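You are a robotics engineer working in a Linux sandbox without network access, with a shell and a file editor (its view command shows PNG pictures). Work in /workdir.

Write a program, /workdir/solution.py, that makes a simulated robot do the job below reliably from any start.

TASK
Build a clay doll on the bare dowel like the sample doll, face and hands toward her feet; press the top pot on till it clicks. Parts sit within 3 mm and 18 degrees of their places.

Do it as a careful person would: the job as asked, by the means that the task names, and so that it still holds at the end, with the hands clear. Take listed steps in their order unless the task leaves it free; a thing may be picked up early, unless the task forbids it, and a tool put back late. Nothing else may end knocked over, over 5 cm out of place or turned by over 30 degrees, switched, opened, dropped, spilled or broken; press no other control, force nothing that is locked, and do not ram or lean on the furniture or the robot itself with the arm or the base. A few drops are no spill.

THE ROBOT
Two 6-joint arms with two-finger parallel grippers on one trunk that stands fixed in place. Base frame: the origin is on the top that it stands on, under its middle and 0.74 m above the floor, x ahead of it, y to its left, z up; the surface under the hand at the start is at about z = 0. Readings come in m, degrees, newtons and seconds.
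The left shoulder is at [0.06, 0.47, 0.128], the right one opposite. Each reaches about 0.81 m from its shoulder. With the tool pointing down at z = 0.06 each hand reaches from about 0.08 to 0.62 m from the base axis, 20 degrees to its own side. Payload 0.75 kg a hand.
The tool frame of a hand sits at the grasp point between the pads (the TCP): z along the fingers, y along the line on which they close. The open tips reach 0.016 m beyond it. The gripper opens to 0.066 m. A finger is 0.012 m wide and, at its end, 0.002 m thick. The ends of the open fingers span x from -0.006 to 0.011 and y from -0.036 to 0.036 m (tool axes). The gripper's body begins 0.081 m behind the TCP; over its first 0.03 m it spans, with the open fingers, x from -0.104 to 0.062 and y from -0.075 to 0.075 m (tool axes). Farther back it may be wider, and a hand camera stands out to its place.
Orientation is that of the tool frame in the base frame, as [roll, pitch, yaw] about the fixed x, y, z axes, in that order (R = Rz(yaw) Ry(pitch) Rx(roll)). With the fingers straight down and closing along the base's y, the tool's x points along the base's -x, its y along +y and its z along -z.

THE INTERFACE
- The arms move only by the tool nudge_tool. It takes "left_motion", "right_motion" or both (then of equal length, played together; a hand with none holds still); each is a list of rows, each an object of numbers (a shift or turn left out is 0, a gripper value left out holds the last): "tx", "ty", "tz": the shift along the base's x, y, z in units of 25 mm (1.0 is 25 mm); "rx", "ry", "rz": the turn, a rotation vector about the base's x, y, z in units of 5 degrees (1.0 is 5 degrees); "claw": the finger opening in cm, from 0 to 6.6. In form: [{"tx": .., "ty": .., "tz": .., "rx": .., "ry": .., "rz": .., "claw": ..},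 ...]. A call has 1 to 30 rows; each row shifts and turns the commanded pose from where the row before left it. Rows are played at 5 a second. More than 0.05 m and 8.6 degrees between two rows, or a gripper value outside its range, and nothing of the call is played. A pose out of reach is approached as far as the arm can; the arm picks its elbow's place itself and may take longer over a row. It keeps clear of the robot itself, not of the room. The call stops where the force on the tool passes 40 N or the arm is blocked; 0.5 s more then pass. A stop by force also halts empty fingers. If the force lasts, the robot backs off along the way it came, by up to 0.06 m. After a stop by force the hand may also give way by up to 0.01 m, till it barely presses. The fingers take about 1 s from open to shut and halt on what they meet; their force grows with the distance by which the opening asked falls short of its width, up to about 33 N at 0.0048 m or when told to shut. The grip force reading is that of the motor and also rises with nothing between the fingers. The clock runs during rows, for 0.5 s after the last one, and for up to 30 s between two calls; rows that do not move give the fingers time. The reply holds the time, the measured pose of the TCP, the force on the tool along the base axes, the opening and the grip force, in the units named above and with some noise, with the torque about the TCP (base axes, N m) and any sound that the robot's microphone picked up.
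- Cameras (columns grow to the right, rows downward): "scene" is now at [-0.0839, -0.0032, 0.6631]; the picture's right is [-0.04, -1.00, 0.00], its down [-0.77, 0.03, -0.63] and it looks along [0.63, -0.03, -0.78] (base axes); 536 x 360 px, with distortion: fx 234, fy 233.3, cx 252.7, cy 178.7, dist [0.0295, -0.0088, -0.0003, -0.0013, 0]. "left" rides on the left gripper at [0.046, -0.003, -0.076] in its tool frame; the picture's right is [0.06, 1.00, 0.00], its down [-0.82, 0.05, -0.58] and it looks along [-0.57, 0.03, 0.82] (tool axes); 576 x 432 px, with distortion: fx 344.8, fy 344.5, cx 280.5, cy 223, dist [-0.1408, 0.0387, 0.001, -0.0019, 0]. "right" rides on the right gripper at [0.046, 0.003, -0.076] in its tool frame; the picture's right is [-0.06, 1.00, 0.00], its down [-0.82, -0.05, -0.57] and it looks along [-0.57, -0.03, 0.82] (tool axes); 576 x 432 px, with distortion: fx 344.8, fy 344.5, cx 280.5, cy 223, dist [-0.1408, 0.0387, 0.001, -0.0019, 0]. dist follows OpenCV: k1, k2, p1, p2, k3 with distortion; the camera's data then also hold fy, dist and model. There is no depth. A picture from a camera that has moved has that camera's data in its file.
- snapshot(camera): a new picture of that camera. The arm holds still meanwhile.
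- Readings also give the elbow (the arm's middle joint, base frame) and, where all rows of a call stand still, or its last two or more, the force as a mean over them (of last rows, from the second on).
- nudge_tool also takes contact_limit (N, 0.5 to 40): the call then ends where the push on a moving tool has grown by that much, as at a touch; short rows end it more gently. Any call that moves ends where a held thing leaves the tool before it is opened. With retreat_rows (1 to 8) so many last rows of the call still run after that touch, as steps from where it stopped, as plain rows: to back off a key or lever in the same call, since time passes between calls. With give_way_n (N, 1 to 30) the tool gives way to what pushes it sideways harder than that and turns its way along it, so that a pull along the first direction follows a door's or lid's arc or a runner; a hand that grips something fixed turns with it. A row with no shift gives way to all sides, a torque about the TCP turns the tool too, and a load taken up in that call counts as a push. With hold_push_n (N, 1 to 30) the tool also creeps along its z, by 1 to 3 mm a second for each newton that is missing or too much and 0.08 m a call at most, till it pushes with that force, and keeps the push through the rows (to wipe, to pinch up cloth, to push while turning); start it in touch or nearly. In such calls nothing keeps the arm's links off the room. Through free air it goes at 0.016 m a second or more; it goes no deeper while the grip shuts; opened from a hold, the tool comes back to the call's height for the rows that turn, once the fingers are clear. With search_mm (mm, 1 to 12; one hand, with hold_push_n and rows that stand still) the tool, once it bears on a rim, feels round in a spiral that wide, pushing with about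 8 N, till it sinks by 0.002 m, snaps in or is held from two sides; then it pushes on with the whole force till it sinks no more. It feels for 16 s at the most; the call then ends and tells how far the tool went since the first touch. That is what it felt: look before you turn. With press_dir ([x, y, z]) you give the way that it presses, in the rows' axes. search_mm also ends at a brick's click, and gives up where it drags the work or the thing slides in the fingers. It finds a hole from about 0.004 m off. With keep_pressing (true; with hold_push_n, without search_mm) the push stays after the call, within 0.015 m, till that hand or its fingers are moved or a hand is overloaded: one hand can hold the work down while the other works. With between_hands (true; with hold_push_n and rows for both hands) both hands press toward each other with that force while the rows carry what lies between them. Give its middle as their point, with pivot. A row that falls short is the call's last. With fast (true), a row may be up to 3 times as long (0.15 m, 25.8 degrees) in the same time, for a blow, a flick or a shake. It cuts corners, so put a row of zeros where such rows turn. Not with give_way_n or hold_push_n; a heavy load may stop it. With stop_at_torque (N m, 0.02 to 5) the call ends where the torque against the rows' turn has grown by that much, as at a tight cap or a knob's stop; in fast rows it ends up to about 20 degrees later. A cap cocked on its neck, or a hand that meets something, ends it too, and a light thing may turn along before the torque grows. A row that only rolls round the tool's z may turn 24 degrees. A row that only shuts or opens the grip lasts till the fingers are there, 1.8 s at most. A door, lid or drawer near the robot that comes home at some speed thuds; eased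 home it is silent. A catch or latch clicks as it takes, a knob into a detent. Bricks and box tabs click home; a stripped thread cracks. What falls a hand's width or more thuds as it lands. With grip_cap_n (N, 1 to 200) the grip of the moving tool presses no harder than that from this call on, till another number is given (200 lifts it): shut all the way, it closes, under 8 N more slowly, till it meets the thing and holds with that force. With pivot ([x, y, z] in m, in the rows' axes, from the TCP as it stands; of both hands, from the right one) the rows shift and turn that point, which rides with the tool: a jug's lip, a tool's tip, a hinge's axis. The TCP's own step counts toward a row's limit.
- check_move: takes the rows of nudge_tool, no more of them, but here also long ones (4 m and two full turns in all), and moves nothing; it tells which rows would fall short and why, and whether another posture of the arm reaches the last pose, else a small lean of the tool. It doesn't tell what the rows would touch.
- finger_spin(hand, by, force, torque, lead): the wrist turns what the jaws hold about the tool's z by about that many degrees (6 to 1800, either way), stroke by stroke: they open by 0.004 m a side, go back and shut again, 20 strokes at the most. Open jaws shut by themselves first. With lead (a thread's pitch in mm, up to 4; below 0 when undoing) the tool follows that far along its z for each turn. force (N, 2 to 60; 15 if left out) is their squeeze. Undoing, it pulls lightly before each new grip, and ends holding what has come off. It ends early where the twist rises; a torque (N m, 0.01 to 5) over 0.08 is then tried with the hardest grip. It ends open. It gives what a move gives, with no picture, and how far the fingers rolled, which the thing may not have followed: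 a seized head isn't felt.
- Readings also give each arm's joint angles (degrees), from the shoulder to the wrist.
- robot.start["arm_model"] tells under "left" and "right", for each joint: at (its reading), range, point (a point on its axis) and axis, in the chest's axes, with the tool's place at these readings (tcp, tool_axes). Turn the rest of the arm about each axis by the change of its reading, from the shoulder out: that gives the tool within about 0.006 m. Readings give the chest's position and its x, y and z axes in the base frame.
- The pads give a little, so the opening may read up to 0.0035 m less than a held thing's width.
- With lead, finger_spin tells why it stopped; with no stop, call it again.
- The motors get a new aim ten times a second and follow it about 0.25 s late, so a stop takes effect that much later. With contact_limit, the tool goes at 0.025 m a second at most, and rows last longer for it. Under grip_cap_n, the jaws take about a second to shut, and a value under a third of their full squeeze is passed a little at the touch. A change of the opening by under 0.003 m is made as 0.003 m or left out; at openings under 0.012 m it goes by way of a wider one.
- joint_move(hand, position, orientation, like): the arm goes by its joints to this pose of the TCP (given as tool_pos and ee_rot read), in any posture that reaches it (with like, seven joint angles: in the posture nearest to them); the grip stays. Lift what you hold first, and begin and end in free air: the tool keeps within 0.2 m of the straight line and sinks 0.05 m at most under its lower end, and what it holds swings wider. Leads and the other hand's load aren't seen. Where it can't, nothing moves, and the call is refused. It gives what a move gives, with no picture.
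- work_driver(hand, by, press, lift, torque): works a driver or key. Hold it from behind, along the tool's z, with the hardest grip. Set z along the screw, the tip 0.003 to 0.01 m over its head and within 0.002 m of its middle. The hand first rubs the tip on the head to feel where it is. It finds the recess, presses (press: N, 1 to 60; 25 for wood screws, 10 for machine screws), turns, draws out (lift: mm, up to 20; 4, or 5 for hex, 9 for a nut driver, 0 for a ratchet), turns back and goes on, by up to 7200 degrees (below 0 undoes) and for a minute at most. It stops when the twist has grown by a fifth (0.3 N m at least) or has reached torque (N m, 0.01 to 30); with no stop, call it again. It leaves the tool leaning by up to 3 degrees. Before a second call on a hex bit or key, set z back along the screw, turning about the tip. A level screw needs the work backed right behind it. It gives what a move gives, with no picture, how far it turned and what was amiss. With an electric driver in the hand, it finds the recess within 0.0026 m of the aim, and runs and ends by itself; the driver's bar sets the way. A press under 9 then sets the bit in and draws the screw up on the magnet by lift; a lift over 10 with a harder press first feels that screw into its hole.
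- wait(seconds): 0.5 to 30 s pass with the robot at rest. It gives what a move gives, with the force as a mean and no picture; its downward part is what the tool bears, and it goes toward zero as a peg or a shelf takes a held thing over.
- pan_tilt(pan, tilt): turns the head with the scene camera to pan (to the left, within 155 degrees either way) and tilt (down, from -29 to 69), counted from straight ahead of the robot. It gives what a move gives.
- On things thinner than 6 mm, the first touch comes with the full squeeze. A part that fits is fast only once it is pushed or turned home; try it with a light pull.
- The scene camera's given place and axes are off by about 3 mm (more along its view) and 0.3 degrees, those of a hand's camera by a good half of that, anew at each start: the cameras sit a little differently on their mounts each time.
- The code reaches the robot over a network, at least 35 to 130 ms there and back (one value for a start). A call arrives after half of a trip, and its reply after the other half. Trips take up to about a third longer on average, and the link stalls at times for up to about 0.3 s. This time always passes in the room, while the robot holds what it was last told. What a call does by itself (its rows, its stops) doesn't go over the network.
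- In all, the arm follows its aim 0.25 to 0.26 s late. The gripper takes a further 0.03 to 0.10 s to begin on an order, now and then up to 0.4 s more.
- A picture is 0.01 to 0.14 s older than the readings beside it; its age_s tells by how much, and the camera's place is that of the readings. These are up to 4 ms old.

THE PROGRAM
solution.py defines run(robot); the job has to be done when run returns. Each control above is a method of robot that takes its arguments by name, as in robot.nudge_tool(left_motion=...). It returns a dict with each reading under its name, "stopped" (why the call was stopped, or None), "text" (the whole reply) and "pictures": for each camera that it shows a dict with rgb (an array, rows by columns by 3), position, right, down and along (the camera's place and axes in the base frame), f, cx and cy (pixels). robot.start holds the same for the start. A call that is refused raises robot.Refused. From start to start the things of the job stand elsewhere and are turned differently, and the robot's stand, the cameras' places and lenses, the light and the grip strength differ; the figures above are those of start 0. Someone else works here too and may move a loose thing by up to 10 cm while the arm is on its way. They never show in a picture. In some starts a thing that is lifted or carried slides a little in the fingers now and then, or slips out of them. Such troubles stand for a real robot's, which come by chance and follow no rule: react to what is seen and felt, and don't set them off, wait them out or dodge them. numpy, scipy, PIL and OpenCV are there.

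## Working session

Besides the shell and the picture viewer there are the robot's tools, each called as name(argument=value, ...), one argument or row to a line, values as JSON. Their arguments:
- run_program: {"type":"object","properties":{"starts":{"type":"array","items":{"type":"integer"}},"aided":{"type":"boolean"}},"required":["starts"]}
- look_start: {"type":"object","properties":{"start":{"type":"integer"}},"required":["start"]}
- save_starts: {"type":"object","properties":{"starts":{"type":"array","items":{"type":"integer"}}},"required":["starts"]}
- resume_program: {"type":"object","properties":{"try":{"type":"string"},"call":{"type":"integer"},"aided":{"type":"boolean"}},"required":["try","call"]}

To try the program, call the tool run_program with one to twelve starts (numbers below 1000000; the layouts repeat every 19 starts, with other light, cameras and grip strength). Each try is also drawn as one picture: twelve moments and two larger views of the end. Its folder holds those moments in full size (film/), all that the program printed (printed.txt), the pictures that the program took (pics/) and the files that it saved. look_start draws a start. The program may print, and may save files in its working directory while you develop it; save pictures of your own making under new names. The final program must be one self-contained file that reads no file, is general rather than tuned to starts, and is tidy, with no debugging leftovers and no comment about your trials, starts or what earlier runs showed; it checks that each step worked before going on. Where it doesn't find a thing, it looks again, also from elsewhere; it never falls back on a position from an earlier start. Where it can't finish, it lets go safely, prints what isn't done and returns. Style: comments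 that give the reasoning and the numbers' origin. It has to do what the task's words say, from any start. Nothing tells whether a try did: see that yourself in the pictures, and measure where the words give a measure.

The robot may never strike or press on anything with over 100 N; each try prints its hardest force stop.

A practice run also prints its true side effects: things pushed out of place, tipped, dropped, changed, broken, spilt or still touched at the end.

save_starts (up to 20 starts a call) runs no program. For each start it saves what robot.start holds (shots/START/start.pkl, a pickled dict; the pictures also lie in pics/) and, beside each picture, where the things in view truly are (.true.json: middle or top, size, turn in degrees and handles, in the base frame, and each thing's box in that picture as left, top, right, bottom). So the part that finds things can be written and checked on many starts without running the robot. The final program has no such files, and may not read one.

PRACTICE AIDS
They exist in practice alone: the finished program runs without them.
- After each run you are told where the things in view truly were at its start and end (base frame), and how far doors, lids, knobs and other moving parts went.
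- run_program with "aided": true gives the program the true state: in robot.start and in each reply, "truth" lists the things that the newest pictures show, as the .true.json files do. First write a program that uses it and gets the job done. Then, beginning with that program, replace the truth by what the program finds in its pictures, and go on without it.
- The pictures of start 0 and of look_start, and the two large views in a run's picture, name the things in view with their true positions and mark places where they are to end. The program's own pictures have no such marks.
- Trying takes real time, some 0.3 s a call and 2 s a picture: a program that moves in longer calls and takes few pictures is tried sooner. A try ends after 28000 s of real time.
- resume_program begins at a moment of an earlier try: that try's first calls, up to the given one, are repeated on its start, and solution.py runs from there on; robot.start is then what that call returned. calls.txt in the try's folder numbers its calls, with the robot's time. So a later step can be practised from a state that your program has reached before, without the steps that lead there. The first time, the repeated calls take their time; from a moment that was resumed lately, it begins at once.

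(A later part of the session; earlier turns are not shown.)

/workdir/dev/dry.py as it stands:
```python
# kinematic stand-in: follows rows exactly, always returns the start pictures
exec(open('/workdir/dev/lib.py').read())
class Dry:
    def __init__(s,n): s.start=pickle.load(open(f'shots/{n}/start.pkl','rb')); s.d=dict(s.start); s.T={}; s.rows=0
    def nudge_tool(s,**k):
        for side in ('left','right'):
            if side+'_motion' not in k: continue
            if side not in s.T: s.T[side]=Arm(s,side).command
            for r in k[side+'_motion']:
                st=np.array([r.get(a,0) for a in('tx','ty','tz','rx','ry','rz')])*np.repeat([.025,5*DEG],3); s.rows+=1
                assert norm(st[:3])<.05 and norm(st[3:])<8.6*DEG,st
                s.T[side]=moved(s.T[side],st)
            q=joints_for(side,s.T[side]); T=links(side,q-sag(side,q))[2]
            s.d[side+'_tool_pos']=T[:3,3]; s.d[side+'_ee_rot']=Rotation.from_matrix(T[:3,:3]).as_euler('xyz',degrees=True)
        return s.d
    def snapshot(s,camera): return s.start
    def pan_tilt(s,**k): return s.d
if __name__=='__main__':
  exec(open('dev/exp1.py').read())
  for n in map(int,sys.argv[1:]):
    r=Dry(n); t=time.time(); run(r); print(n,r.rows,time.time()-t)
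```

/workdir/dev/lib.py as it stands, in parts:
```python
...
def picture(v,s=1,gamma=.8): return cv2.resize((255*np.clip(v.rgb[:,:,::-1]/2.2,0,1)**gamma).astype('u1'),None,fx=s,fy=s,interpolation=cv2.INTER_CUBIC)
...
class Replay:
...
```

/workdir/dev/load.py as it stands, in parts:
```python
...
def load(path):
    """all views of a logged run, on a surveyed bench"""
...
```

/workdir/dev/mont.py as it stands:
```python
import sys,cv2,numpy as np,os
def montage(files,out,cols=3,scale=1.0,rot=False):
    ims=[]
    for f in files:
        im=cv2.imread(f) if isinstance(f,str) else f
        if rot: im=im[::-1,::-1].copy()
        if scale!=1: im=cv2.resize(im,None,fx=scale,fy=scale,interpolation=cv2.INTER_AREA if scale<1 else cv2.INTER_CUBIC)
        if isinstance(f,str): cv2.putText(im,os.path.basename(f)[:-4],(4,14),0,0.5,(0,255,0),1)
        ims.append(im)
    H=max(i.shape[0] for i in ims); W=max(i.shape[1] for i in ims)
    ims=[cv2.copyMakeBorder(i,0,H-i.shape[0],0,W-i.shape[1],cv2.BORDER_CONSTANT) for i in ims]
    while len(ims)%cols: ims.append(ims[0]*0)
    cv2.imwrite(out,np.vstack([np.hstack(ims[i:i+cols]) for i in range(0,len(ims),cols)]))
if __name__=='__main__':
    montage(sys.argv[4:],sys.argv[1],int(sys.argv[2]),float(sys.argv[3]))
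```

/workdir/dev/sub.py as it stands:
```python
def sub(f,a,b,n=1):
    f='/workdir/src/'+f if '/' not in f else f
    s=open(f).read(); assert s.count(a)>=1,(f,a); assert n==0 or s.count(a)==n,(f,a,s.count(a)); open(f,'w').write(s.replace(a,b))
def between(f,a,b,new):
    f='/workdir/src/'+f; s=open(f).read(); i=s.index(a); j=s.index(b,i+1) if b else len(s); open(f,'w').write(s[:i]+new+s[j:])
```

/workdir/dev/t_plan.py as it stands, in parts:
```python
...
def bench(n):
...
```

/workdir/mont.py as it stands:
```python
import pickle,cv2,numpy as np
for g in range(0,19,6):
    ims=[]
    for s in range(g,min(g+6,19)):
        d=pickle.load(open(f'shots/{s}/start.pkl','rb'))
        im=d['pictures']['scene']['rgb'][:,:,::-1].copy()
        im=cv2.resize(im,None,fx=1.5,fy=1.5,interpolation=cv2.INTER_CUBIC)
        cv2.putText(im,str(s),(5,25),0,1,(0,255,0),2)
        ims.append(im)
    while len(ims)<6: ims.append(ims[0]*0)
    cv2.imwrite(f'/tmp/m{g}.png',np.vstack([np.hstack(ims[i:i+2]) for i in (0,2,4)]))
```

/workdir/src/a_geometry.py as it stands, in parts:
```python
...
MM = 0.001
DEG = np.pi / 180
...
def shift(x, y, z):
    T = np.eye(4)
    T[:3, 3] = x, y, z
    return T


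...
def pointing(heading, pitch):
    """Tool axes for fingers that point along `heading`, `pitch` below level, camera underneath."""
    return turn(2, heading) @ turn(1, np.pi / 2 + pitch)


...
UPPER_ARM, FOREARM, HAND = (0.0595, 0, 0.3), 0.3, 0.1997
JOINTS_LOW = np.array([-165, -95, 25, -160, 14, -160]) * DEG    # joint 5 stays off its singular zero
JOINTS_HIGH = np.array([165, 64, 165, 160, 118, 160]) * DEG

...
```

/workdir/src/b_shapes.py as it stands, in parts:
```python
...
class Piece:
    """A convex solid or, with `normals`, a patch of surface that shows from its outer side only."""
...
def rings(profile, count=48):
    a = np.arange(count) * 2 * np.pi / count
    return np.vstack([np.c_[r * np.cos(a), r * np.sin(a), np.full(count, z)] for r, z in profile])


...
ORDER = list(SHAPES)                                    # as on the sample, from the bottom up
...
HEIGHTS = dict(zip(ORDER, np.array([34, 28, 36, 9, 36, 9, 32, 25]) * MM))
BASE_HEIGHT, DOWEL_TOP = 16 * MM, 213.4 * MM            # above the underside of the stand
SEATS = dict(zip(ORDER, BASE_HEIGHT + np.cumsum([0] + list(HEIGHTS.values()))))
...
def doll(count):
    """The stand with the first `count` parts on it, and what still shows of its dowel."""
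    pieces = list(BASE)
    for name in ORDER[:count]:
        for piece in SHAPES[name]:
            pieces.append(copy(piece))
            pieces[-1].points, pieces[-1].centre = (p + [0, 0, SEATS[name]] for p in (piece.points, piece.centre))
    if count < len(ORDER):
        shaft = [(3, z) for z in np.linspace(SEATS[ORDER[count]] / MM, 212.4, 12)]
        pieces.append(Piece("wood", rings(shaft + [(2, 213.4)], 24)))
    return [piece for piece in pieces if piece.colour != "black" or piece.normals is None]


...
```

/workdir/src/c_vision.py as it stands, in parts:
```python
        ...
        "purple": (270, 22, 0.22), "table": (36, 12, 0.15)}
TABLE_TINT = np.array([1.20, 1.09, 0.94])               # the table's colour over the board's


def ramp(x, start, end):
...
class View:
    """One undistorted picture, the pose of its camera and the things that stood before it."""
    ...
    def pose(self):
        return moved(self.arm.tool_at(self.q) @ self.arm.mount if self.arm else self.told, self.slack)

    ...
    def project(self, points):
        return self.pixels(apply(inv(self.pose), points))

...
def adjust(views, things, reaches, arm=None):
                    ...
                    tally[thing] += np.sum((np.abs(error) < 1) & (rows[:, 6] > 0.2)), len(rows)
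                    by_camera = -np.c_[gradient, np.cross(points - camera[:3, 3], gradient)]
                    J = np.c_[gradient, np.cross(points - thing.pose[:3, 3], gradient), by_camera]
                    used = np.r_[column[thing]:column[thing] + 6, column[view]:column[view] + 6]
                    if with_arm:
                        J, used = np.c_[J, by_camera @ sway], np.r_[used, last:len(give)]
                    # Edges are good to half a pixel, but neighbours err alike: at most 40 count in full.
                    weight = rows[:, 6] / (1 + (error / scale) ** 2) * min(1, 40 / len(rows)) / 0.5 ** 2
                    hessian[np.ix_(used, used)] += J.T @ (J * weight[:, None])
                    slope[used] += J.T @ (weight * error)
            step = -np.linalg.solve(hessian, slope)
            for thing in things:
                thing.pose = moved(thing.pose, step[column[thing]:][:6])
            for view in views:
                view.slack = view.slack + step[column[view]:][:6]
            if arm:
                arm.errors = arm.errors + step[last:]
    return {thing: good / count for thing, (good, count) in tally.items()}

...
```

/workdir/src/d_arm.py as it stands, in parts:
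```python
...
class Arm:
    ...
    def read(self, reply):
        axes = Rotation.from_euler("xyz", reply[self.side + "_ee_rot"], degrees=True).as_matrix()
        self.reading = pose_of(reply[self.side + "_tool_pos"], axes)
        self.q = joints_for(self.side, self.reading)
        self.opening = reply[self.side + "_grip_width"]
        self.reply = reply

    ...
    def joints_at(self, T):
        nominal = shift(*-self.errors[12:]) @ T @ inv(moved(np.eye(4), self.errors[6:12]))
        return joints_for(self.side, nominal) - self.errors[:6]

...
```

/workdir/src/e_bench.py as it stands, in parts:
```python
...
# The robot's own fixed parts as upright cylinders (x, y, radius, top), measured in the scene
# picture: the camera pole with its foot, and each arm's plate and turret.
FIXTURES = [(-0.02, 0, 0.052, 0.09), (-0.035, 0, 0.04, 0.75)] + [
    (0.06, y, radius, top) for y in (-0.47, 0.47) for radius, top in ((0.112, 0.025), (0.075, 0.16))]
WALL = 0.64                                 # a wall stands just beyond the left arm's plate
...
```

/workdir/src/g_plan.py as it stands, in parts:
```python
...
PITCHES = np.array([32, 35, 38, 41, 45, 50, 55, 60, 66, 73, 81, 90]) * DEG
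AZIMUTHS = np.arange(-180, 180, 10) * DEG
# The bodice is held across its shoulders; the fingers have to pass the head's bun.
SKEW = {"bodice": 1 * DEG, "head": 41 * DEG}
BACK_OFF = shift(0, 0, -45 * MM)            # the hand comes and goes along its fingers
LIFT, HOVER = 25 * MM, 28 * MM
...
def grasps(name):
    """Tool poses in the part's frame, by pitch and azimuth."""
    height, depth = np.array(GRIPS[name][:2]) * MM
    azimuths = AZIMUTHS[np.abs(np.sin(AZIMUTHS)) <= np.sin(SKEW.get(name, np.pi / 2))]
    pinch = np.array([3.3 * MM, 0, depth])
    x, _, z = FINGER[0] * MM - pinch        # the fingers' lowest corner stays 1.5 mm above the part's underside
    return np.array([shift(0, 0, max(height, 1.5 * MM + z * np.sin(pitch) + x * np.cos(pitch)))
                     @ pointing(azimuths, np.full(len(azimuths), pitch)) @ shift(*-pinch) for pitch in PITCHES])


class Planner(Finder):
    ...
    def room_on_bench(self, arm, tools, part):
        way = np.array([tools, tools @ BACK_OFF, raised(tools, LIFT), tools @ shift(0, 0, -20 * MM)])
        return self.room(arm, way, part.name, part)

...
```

View /tmp/a.png

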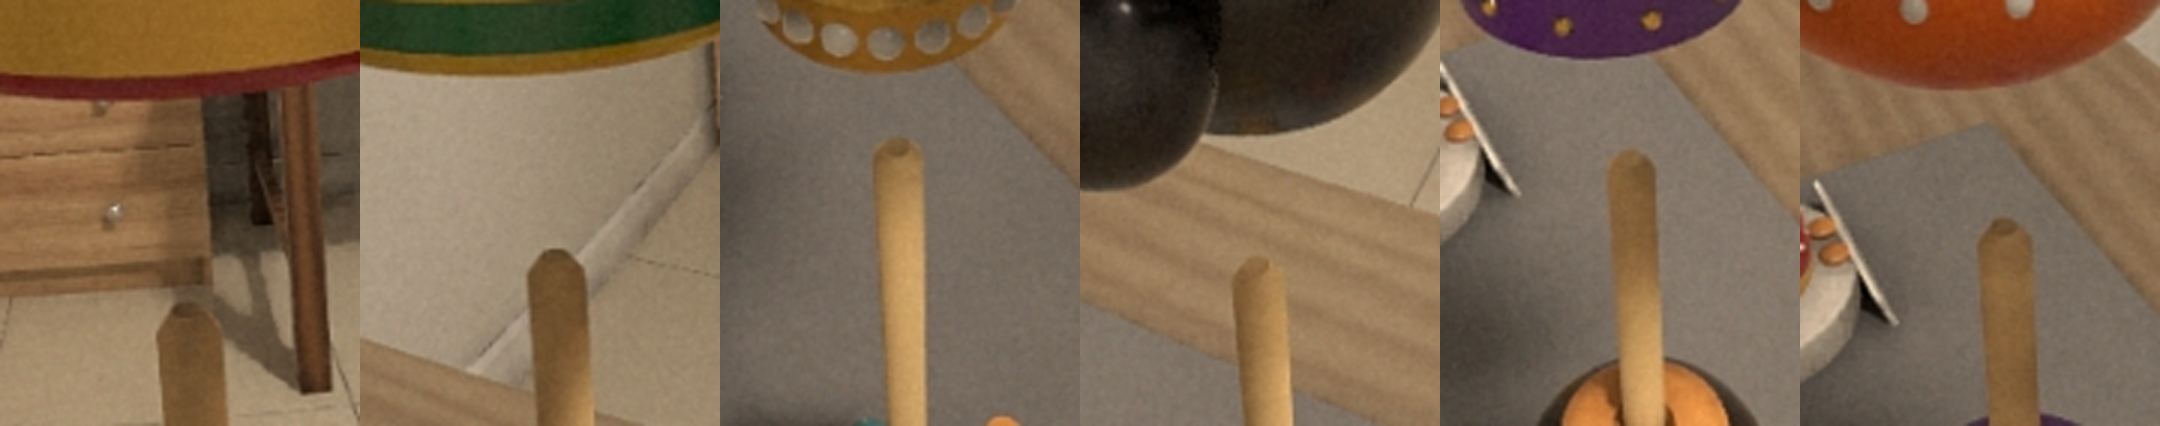

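```bash
cd /workdir && cp -r src /tmp/src_c3 && python3 - <<'E'
exec(open('dev/sub.py').read())
sub('b_shapes.py','BASE_HEIGHT, DOWEL_TOP = 16 * MM, 213.4 * MM ','BASE_HEIGHT, DOWEL_TOP = 16 * MM, 213 * MM   ')
sub('b_shapes.py','''np.linspace(SEATS[ORDER[count]] / MM, 212.4, 12)]
        pieces.append(Piece("wood", rings(shaft + [(2, 213.4)], 24)))''','''np.linspace(SEATS[ORDER[count]] / MM, 210, 12)]
        pieces.append(Piece("wood", rings(shaft + [(1.3, 213)], 24)))''')
sub('c_vision.py','''                    hessian[np.ix_(used, used)] += J.T @ (J * weight[:, None])
                    slope[used] += J.T @ (weight * error)
''','''                    # Blur and shading swell or shrink a whole outline, which must not pass for distance.
                    common, firmness = J.T @ weight, weight.sum() + 1 / SWELL ** 2
                    hessian[np.ix_(used, used)] += J.T @ (J * weight[:, None]) - np.outer(common, common) / firmness
                    slope[used] += J.T @ (weight * error) - common * (weight @ error) / firmness
''')
sub('c_vision.py','''TABLE_TINT = np.array([1.20, 1.09, 0.94])               # the table's colour over the board's
''','''TABLE_TINT = np.array([1.20, 1.09, 0.94])               # the table's colour over the board's
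SWELL = 0.3                                             # pixels
''')
sub('g_plan.py','''# The bodice is held across its shoulders; the fingers have to pass the head's bun.
SKEW = {"bodice": 1 * DEG, "head": 41 * DEG}
''','''# The bodice is held by its shoulders or between hands and back; the fingers have to pass the head's bun.
SIDES = {"bodice": AZIMUTHS[::9], "head": AZIMUTHS[np.abs(np.sin(AZIMUTHS)) < 0.66]}
''')
sub('g_plan.py','''    azimuths = AZIMUTHS[np.abs(np.sin(AZIMUTHS)) <= np.sin(SKEW.get(name, np.pi / 2))]
''','''    azimuths = SIDES.get(name, AZIMUTHS)
''')
sub('g_plan.py','''    return np.array([shift(0, 0, max(height, 1.5 * MM + z * np.sin(pitch) + x * np.cos(pitch)))
                     @ pointing(azimuths, np.full(len(azimuths), pitch)) @ shift(*-pinch) for pitch in PITCHES])
''','''    poses = np.array([shift(0, 0, max(height, 1.5 * MM + z * np.sin(pitch) + x * np.cos(pitch)))
                      @ pointing(azimuths, np.full(len(azimuths), pitch)) @ shift(*-pinch) for pitch in PITCHES])
    if name == "bodice":                    # half way between its hands and its back
        poses[:, 1::2] = shift(5.5 * MM, 0, 5 * MM) @ poses[:, 1::2]
    return poses
''')
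E
python3 dev/t_plan.py $(seq 0 18)
```

```text
0 [0.34 0.03] 2s ski R p35 h-67 r21 | fri R p35 h18 r21 | bod R* p55 h25 r-1000 | nec R p55 h70 r19 | hea R p50 h-11 r22 | pad L* p81 h36 r-1000 | lar R p50 h118 r22 | sma R p60 h-52 r22
1 [0.24 0.03] 2s ski R p35 h149 r16 | fri L* p66 h-109 r-1000 | bod R p45 h116 r22 | nec R p66 h15 r13 | hea L* p90 h-67 r-1000 | pad R p73 h11 r20 | lar R p50 h83 r22 | sma R p60 h-23 r22
2 [ 0.24 -0.07] 3s ski R p38 h-2 r12 | fri R* p66 h129 r-1000 | bod R p45 h-42 r22 | nec R p55 h108 r19 | hea R p66 h69 r19 | pad R p55 h6 r22 | lar R p50 h10 r22 | sma R p60 h123 r22
3 [ 0.24 -0.02] 2s ski R p38 h142 r9 | fri R p35 h-4 r6 | bod R p45 h-180 r22 | nec R p55 h128 r19 | hea R p50 h3 r22 | pad R p55 h-24 r22 | lar R p50 h19 r22 | sma R p60 h140 r22
4 [0.34 0.03] 1s ski R p35 h82 r15 | fri R p38 h108 r15 | bod R p35 h32 r12 | nec R p55 h-25 r19 | hea R p50 h50 r22 | pad R p55 h-48 r22 | lar R p50 h87 r22 | sma R p60 h-166 r22
5 [0.18 0.03] 2s ski R p38 h91 r14 | fri R* p66 h160 r-1000 | bod R* p66 h125 r-1000 | nec R p55 h-180 r19 | hea R p35 h101 r19 | pad R p55 h13 r22 | lar R p55 h100 r22 | sma R p60 h93 r22
6 [0.34 0.03] 1s ski R p35 h-37 r13 | fri L* p66 h-133 r-1000 | bod R p45 h-54 r22 | nec R p55 h106 r19 | hea R* p60 h35 r-1000 | pad R p55 h12 r22 | lar R p50 h87 r22 | sma R p60 h88 r22
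7 [0.24 0.03] 2s ski R p38 h119 r13 | fri R p38 h102 r15 | bod R p45 h131 r22 | nec R p55 h79 r19 | hea R* p60 h31 r-1000 | pad R p55 h116 r22 | lar R p55 h100 r22 | sma R p60 h95 r22
8 [0.18 0.03] 2s ski R p38 h107 r14 | fri R p35 h117 r12 | bod R* p66 h123 r-1000 | nec R p55 h90 r19 | hea R* p38 h132 r-1000 | pad R p55 h-38 r22 | lar R p41 h108 r8 | sma R p60 h110 r22
9 [0.28 0.03] 2s ski R p38 h43 r14 | fri R p38 h-1 r15 | bod R p55 h91 r13 | nec R p55 h127 r19 | hea L* p66 h-87 r-1000 | pad R p66 h11 r18 | lar R p50 h10 r22 | sma R p60 h-98 r22
10 [0.34 0.03] 2s ski R p35 h75 r12 | fri L* p81 h44 r-1000 | bod R p45 h97 r22 | nec R p60 h88 r19 | hea R p66 h-50 r17 | pad L* p73 h65 r-1000 | lar R p50 h119 r22 | sma R p60 h-1 r22
11 [0.18 0.03] 2s ski R p38 h132 r14 | fri R p35 h130 r17 | bod R p50 h-1 r19 | nec R p55 h130 r19 | hea L* p66 h-160 r-1000 | pad R* p90 h166 r-1000 | lar R p50 h126 r22 | sma R p60 h0 r22
12 [ 0.19 -0.07] 2s ski R p38 h119 r13 | fri R p38 h145 r14 | bod R p50 h157 r14 | nec R p38 h53 r7 | hea R p50 h85 r22 | pad R p55 h88 r22 | lar R p50 h43 r22 | sma NONE(432)
13 [ 0.24 -0.02] 2s ski R p38 h106 r14 | fri R p38 h133 r15 | bod R p45 h-33 r22 | nec R p55 h-0 r16 | hea R p41 h53 r17 | pad R p55 h-36 r22 | lar R p50 h96 r22 | sma R p60 h-34 r22
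14 [ 0.28 -0.02] 2s ski R p35 h135 r13 | fri R p35 h18 r12 | bod R* p66 h79 r-1000 | nec R p55 h123 r19 | hea R* p60 h30 r-11 | pad R p55 h83 r22 | lar R p50 h-46 r22 | sma R p60 h25 r22
15 [0.28 0.03] 1s ski R p35 h-28 r21 | fri R p38 h41 r15 | bod R p50 h-69 r19 | nec R p55 h78 r19 | hea R* p50 h42 r-1000 | pad R p55 h1 r22 | lar R p50 h10 r22 | sma R p60 h7 r22
16 [0.18 0.03] 2s ski R p35 h20 r15 | fri R p35 h142 r17 | bod R p50 h-59 r19 | nec R p55 h98 r19 | hea R* p81 h74 r-1000 | pad R p55 h-24 r22 | lar R p50 h10 r22 | sma R p60 h68 r22
17 [ 0.28 -0.02] 2s ski R p35 h137 r21 | fri R p38 h111 r14 | bod R p45 h-35 r22 | nec R p55 h88 r19 | hea R p45 h84 r15 | pad R p55 h176 r22 | lar R p50 h83 r22 | sma R p60 h13 r22
18 [ 0.18 -0.02] 2s ski R p38 h141 r14 | fri R* p66 h19 r-10 | bod R p50 h-40 r19 | nec R p55 h111 r19 | hea R p60 h-167 r22 | pad R p55 h72 r22 | lar R p50 h94 r22 | sma R p60 h-15 r22
```

```bash
cd /workdir && python3 - <<'E'
exec(open('dev/t_plan.py').read().split("if __name__")[0])
b=bench(12)
for n,t in b.parts.items(): print(n,t.pose[:3,3])
p=b.parts['small pot']; b.parts={'small pot':p}; b.stacked=7
g=grasps('small pot'); print((b.room_on_bench(b.right,p.pose@g,p)/MM).clip(-99).round().astype(int))
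q=b.right.joints_at(p.pose@g); print(q[-1,::6]/DEG, q[7,::6]/DEG)
s=pickle.load(open('shots/12/start.pkl','rb')); print([ (j['range']) for j in s['arm_model']['right']['joints']] if 'joints' in s['arm_model']['right'] else s['arm_model']['right'])
im=cv2.imread(glob.glob('shots/12/pics/*scene.png')[0]); cv2.imwrite('/tmp/a.png',cv2.resize(im,None,fx=2,fy=2,interpolation=cv2.INTER_CUBIC))
E
```

```text
Traceback (most recent call last):
  File "<stdin>", line 1, in <module>
  File "<string>", line 1
    exec(open('/workdir/dev/dry.py').read().split("
                                                  ^
SyntaxError: unterminated string literal (detected at line 1)
```

View /tmp/a.png

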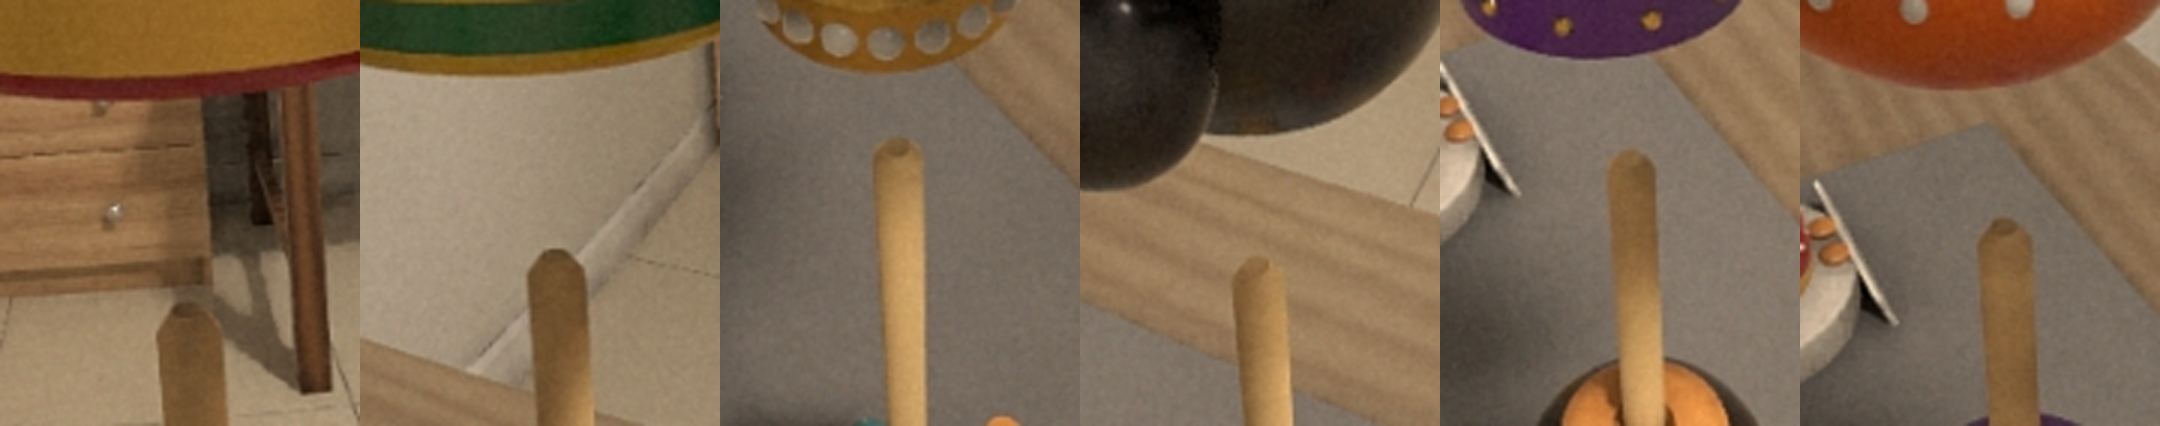

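```bash
cd /workdir && python3 - <<'E'
exec(open('dev/t_plan.py').read().rsplit("if __name__",1)[0])
b=bench(12)
for n,t in b.parts.items(): print(n,t.pose[:3,3]*1000)
p=b.parts['small pot']; b.parts={'small pot':p}; b.stacked=7
g=grasps('small pot'); print((b.room_on_bench(b.right,p.pose@g,p)/MM).clip(-99).round().astype(int))
q=b.right.joints_at(p.pose@g); print(q[-1,::6]/DEG, q[7,::6]/DEG)
s=pickle.load(open('shots/12/start.pkl','rb')); print(str(s['arm_model']['right'])[:1200])
im=cv2.imread(glob.glob('shots/12/pics/*scene.png')[0]); cv2.imwrite('/tmp/a.png',cv2.resize(im,None,fx=2,fy=2,interpolation=cv2.INTER_CUBIC))
E
```

```text
skirt [ 372. -257.    0.]
frill [201.  66.   9.]
bodice [ 150.98 -268.54    9.  ]
necklace [106. -59.   0.]
head [310.6 -54.4   9. ]
pad [ 246. -215.    9.]
large pot [ 164. -160.    9.]
small pot [ 131. -357.    9.]
[[-99 -99 -99 -99 -99 -99 -99 -99 -99 -99 -99 -99 -99 -99 -99 -99 -99 -99 -99 -99 -99 -99 -99 -99 -99 -99 -99 -99 -99 -99 -99 -99 -99 -99 -99 -99]
 [-99 -99 -99 -99 -99 -99 -99 -99 -99 -99 -99 -99 -99 -99 -99 -99 -99 -99 -99 -99 -99 -99 -99 -99 -99 -99 -99 -99 -99 -99 -99 -99 -99 -99 -99 -99]
 [-99 -99 -99 -99 -99 -99 -99 -99 -99 -99 -99 -99 -99 -99 -99 -99 -99 -99 -99 -99 -99 -99 -99 -99 -99 -99 -99 -99 -99 -99 -99 -99 -99 -99 -99 -99]
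 [-99 -31 -99 -99 -99 -99 -99 -99 -99 -99 -99 -99 -99 -41 -27 -99 -99 -99 -99 -99 -99 -99 -99 -99 -99 -99 -99 -99 -99 -99 -99 -99 -99 -99 -99 -99]
 [-18 -32 -99 -99 -99 -99 -99 -99 -99 -99 -99 -99 -99 -41 -29 -14  -8 -99 -99 -99 -99 -99 -99 -99 -99 -99 -99 -99 -99 -99 -99 -99 -99 -99  -7  -8]
 [-20 -32 -99 -99 -99 -99 -99 -99 -99 -99 -99 -99 -99 -99 -30 -17  -8  -6  -5 -99 -99 -99 -99 -99 -99 -99 -99 -99 -99 -99 -99 -99 -99  -5  -7  -8]
 [-22 -32 -99 -99 -99 -99 -99 -99 -99 -99 -99 -99 -99 -99 -30 -20  -8  -6  -5  -4 -99 -99 -99 -99 -99 -99 -99 -99 -99 -99 -99 -99  -5  -5  -7 -10]
 [-24 -32 -99 -99 -99 -99 -99 -99 -99 -99 -99 -99 -99 -99 -30 -22 -11  -6  -5  -4  -3 -99 -99 -99 -99 -99 -99 -99 -99 -99 -99  -3  -4  -5  -7 -14]
 [-24 -31 -99 -99 -99 -99 -99 -99 -99 -99 -99 -99 -99 -35 -30 -22 -15  -6  -5  -4  -3  -1 -99 -99 -99 -99 -99 -99 -99 -99  -1  -3  -4  -5  -8 -17]
 [-24 -28 -28 -99 -99 -99 -99 -99 -99 -99 -99 -99 -99 -29 -28 -22 -18 -11  -4  -4  -2  -1 -99 -99 -99 -99 -99 -99 -99  -7  -2  -3  -4  -5 -13 -19]
 [-22 -22 -18 -11  -3 -10 -15 -14 -15 -14  -9  -4 -13 -19 -22 -22 -19 -17 -11  -4  -2  -4 -18 -99 -99 -99 -99 -99 -99 -15  -2  -2  -6 -13 -17 -19]
 [-17 -12  -5  -3   1   1  -1   0  -1  -1   2   0  -3  -7 -14 -18 -19 -19 -19 -15  -9  -6 -22 -37 -99 -99 -99 -99 -36 -19  -3 -10 -16 -19 -19 -19]]
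[[  56.51  -29.84  159.17   -0.     50.67   72.51]
 [  57.53  -29.23  158.81   -0.     50.42   13.53]
 [  58.86  -29.47  158.95    0.     50.52  -45.14]
 [  59.23  -30.34  159.46    0.     50.88 -104.77]
 [  58.21  -30.99  159.82    0.     51.17 -165.79]
 [  56.82  -30.72  159.67   -0.     51.05  132.82]] [[ 100.67  -20.89  160.39  -31.36   59.16  137.47]
 [  92.7   -59.18  175.16  -30.65   47.47   66.42]
 [   8.64  -34.18  168.13   37.2    55.43 -119.48]
 [  26.77  -11.38  152.17   22.2    63.96 -151.46]
 [  51.88   -3.63  143.62    4.19   69.83 -174.61]
 [  77.61   -6.42  146.89  -13.92   67.49  162.17]]
{'at': [11.94, -5.92, 0.0, 81.33, -0.01, 105.76, 11.68], 'range': [[-175.0, 175.0], [-104.0, 70.0], [0.0, 0.0], [2.0, 178.0], [-175.0, 175.0], [-105.0, 126.0], [-175.0, 175.0]], 'point': [[0.06, -0.47, -0.048], [0.06, -0.47, 0.0], [0.06, -0.47, 0.0], [0.0877, -0.4641, 0.3046], [0.2771, -0.4241, 0.3549], [0.3717, -0.404, 0.3801], [0.3696, -0.4045, 0.2754]], 'axis': [[0.0, 0.0, 1.0], [-0.207, 0.9783, 0.0], [0.0, 0.0, 0.0], [-0.207, 0.9783, 0.0], [0.9468, 0.2003, 0.2518], [-0.2069, 0.9784, -0.0001], [-0.0201, -0.0044, -0.9998]], 'slides': [False, False, False, False, False, False, False], 'tcp': [0.3678, -0.4049, 0.1804], 'tool_axes': [[-0.9998, -0.0037, 0.0193], [-0.0038, 1.0, -0.0043], [-0.0193, -0.0044, -0.9998]]}
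```

View /tmp/a.png

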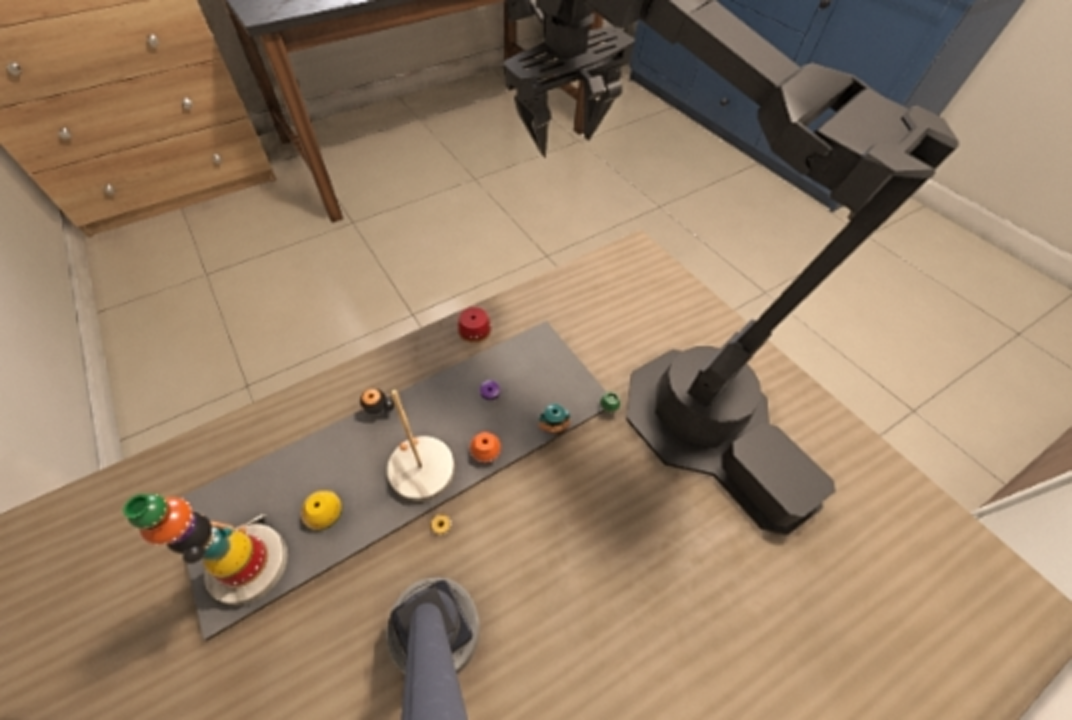

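```bash
cd /workdir && python3 - <<'E'
exec(open('dev/lib.py').read())
ims=[]
for src in ('shots/12/start.pkl','shots/0/start.pkl'):
    s=pickle.load(open(src,'rb')); v=View(s['pictures']['scene'],100.)
    im=picture(v,4,.5)
    for r,z,c in ((.1,.02,(0,255,0)),(.062,.02,(255,255,0)),(.062,.08,(255,255,0)),(.04,.128,(0,0,255))):
        for u in v.project(rings([(r,z)])+[.06,-.47,0]): cv2.circle(im,tuple(int(x) for x in (u+.5)*4),2,c,-1)
    u=(v.project(np.array([[.06,-.47,.06]]))[0]*4).astype(int)
    ims.append(im[max(u[1]-300,0):u[1]+300,max(u[0]-300,0):u[0]+300])
r=Replay('015_start15')
im=cv2.imread(r.files[303,'right'])[::-1,::-1]; ims.append(cv2.resize(im[150:400,0:250],None,fx=2.4,fy=2.4))
montage(ims,'/tmp/a.png',3)
E
```

```text
(no output)
```

View /tmp/a.png

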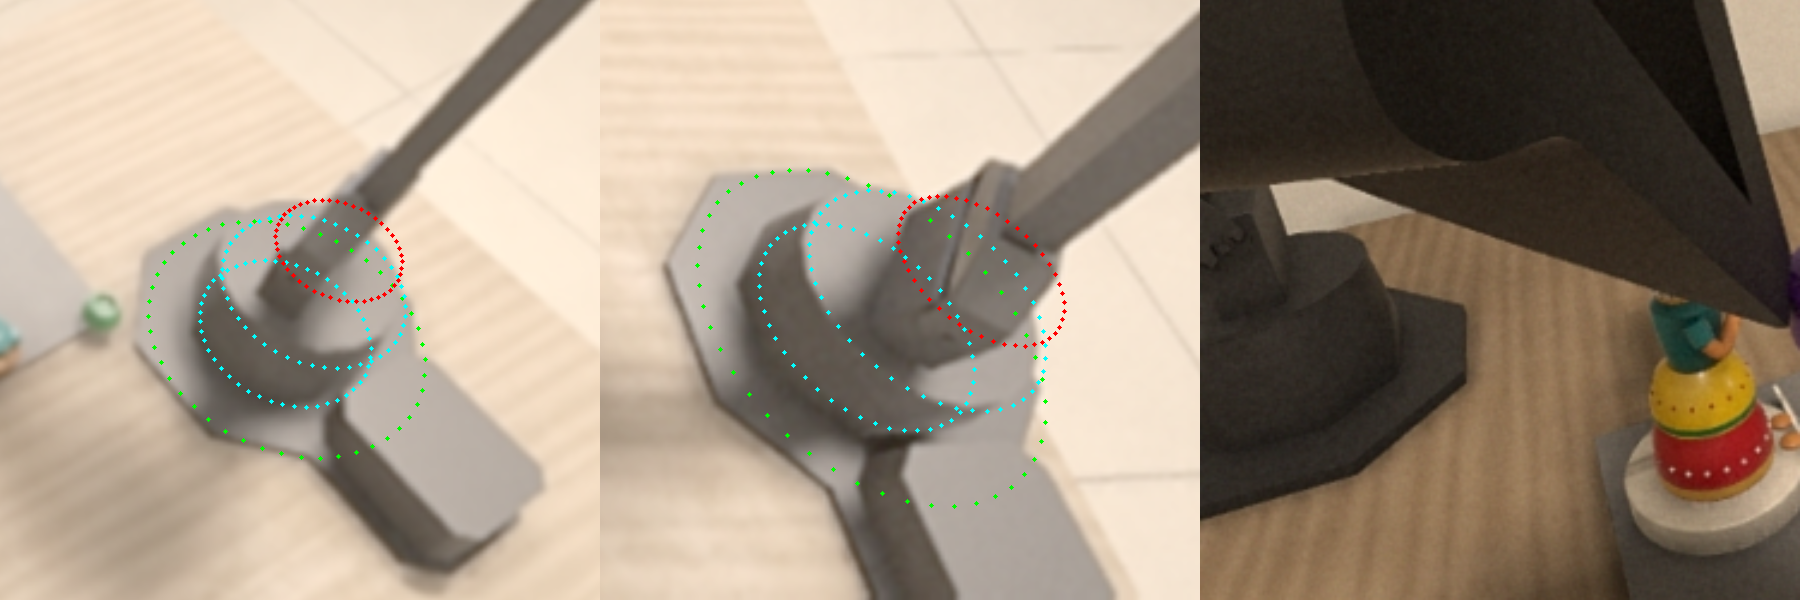

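```bash
cd /workdir && python3 - <<'E'
exec(open('dev/sub.py').read())
sub('e_bench.py','((0.112, 0.025), (0.075, 0.16))','((0.11, 0.015), (0.068, 0.085), (0.048, 0.17))')
sub('e_bench.py',"each arm's plate and turret.","each arm's plate, turret and shoulder.")
sub('a_geometry.py','JOINTS_HIGH = np.array([165, 64, 165, 160, 118, 160])','JOINTS_HIGH = np.array([165, 64, 170, 165, 118, 165])')
sub('a_geometry.py','JOINTS_LOW = np.array([-165, -95, 25, -160, 14, -160])','JOINTS_LOW = np.array([-165, -95, 25, -165, 14, -165])')
E
python3 dev/t_plan.py 12 5 8 11; python3 - <<'E'
import pickle
log=pickle.load(open('/workdir/runs/015_start15/log.pkl','rb'))
print(log[349][2]['text'][:1500]); print(log[349][2].keys())
E
```

```text
12 [ 0.19 -0.07] 2s ski R p38 h119 r13 | fri R p38 h145 r14 | bod R p50 h157 r14 | nec R p38 h53 r7 | hea R p50 h85 r22 | pad R p55 h88 r22 | lar R p50 h43 r22 | sma R p90 h54 r18
5 [0.18 0.03] 2s ski R p38 h91 r14 | fri R* p66 h160 r-1000 | bod R* p66 h125 r-1000 | nec R p55 h-180 r19 | hea R p35 h101 r19 | pad R p55 h13 r22 | lar R p55 h100 r22 | sma R p60 h93 r22
8 [0.18 0.03] 2s ski R p38 h97 r14 | fri R p35 h117 r12 | bod R* p66 h123 r-1000 | nec R p55 h90 r19 | hea R* p38 h132 r-1000 | pad R p55 h-38 r22 | lar R p41 h108 r8 | sma R p60 h110 r22
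11 [0.18 0.03] 2s ski R p38 h132 r14 | fri R p35 h130 r17 | bod R p50 h-1 r19 | nec R p55 h130 r19 | hea L* p66 h-160 r-1000 | pad R* p90 h166 r-5 | lar R p50 h126 r22 | sma R p60 h0 r22
time: 570.8
left_tool_pos: [0.2986, 0.501, 0.297]
left_ee_rot: [176.4, 17.4, 176.5]
left_contact_force: [-0.6, 0.1, 0.0]
left_torque: [0.01, 0.0, -0.04]
left_grip_width: 0.066
left_gripper_force: 0.0
left_joint angles: [-7.1, -32.5, 0.0, 108.2, -0.4, 86.6, -10.1]
left_elbow: [-0.05, 0.456, 0.4129]
right_tool_pos: [0.2869, 0.0285, 0.2425]
right_ee_rot: [-178.9, 45.2, -110.5]
right_contact_force: [2.8, 4.1, 6.2]
right_torque: [-0.15, 0.05, -0.04]
right_grip_width: 0.0414
right_gripper_force: 29.3
right_joint angles: [64.7, 9.4, 0.0, 86.6, 3.7, 39.0, -6.3]
right_elbow: [0.1058, -0.3731, 0.414]
right joints allow a turn about the tool's z of: [180.0, -170.0]
chest position: [-0.0001, -0.0001, 0.128]
chest axes: [[1.0, 0.0, 0.0001], [0.0, 1.0, 0.0], [-0.0001, 0.0, 1.0]]
head pan, tilt: [-0.1, 58.1]
dict_keys(['stopped', 'text', 'time', 'left_tool_pos', 'left_ee_rot', 'left_contact_force', 'left_torque', 'left_grip_width', 'left_gripper_force', 'left_joint angles', 'left_elbow', 'right_tool_pos', 'right_ee_rot', 'right_contact_force', 'right_torque', 'right_grip_width', 'right_gripper_force', 'right_joint angles', 'right_elbow', "right joints allow a turn about the tool's z of", 'chest position', 'chest axes', 'head pan, tilt', 'truth', 'pictures'])
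```

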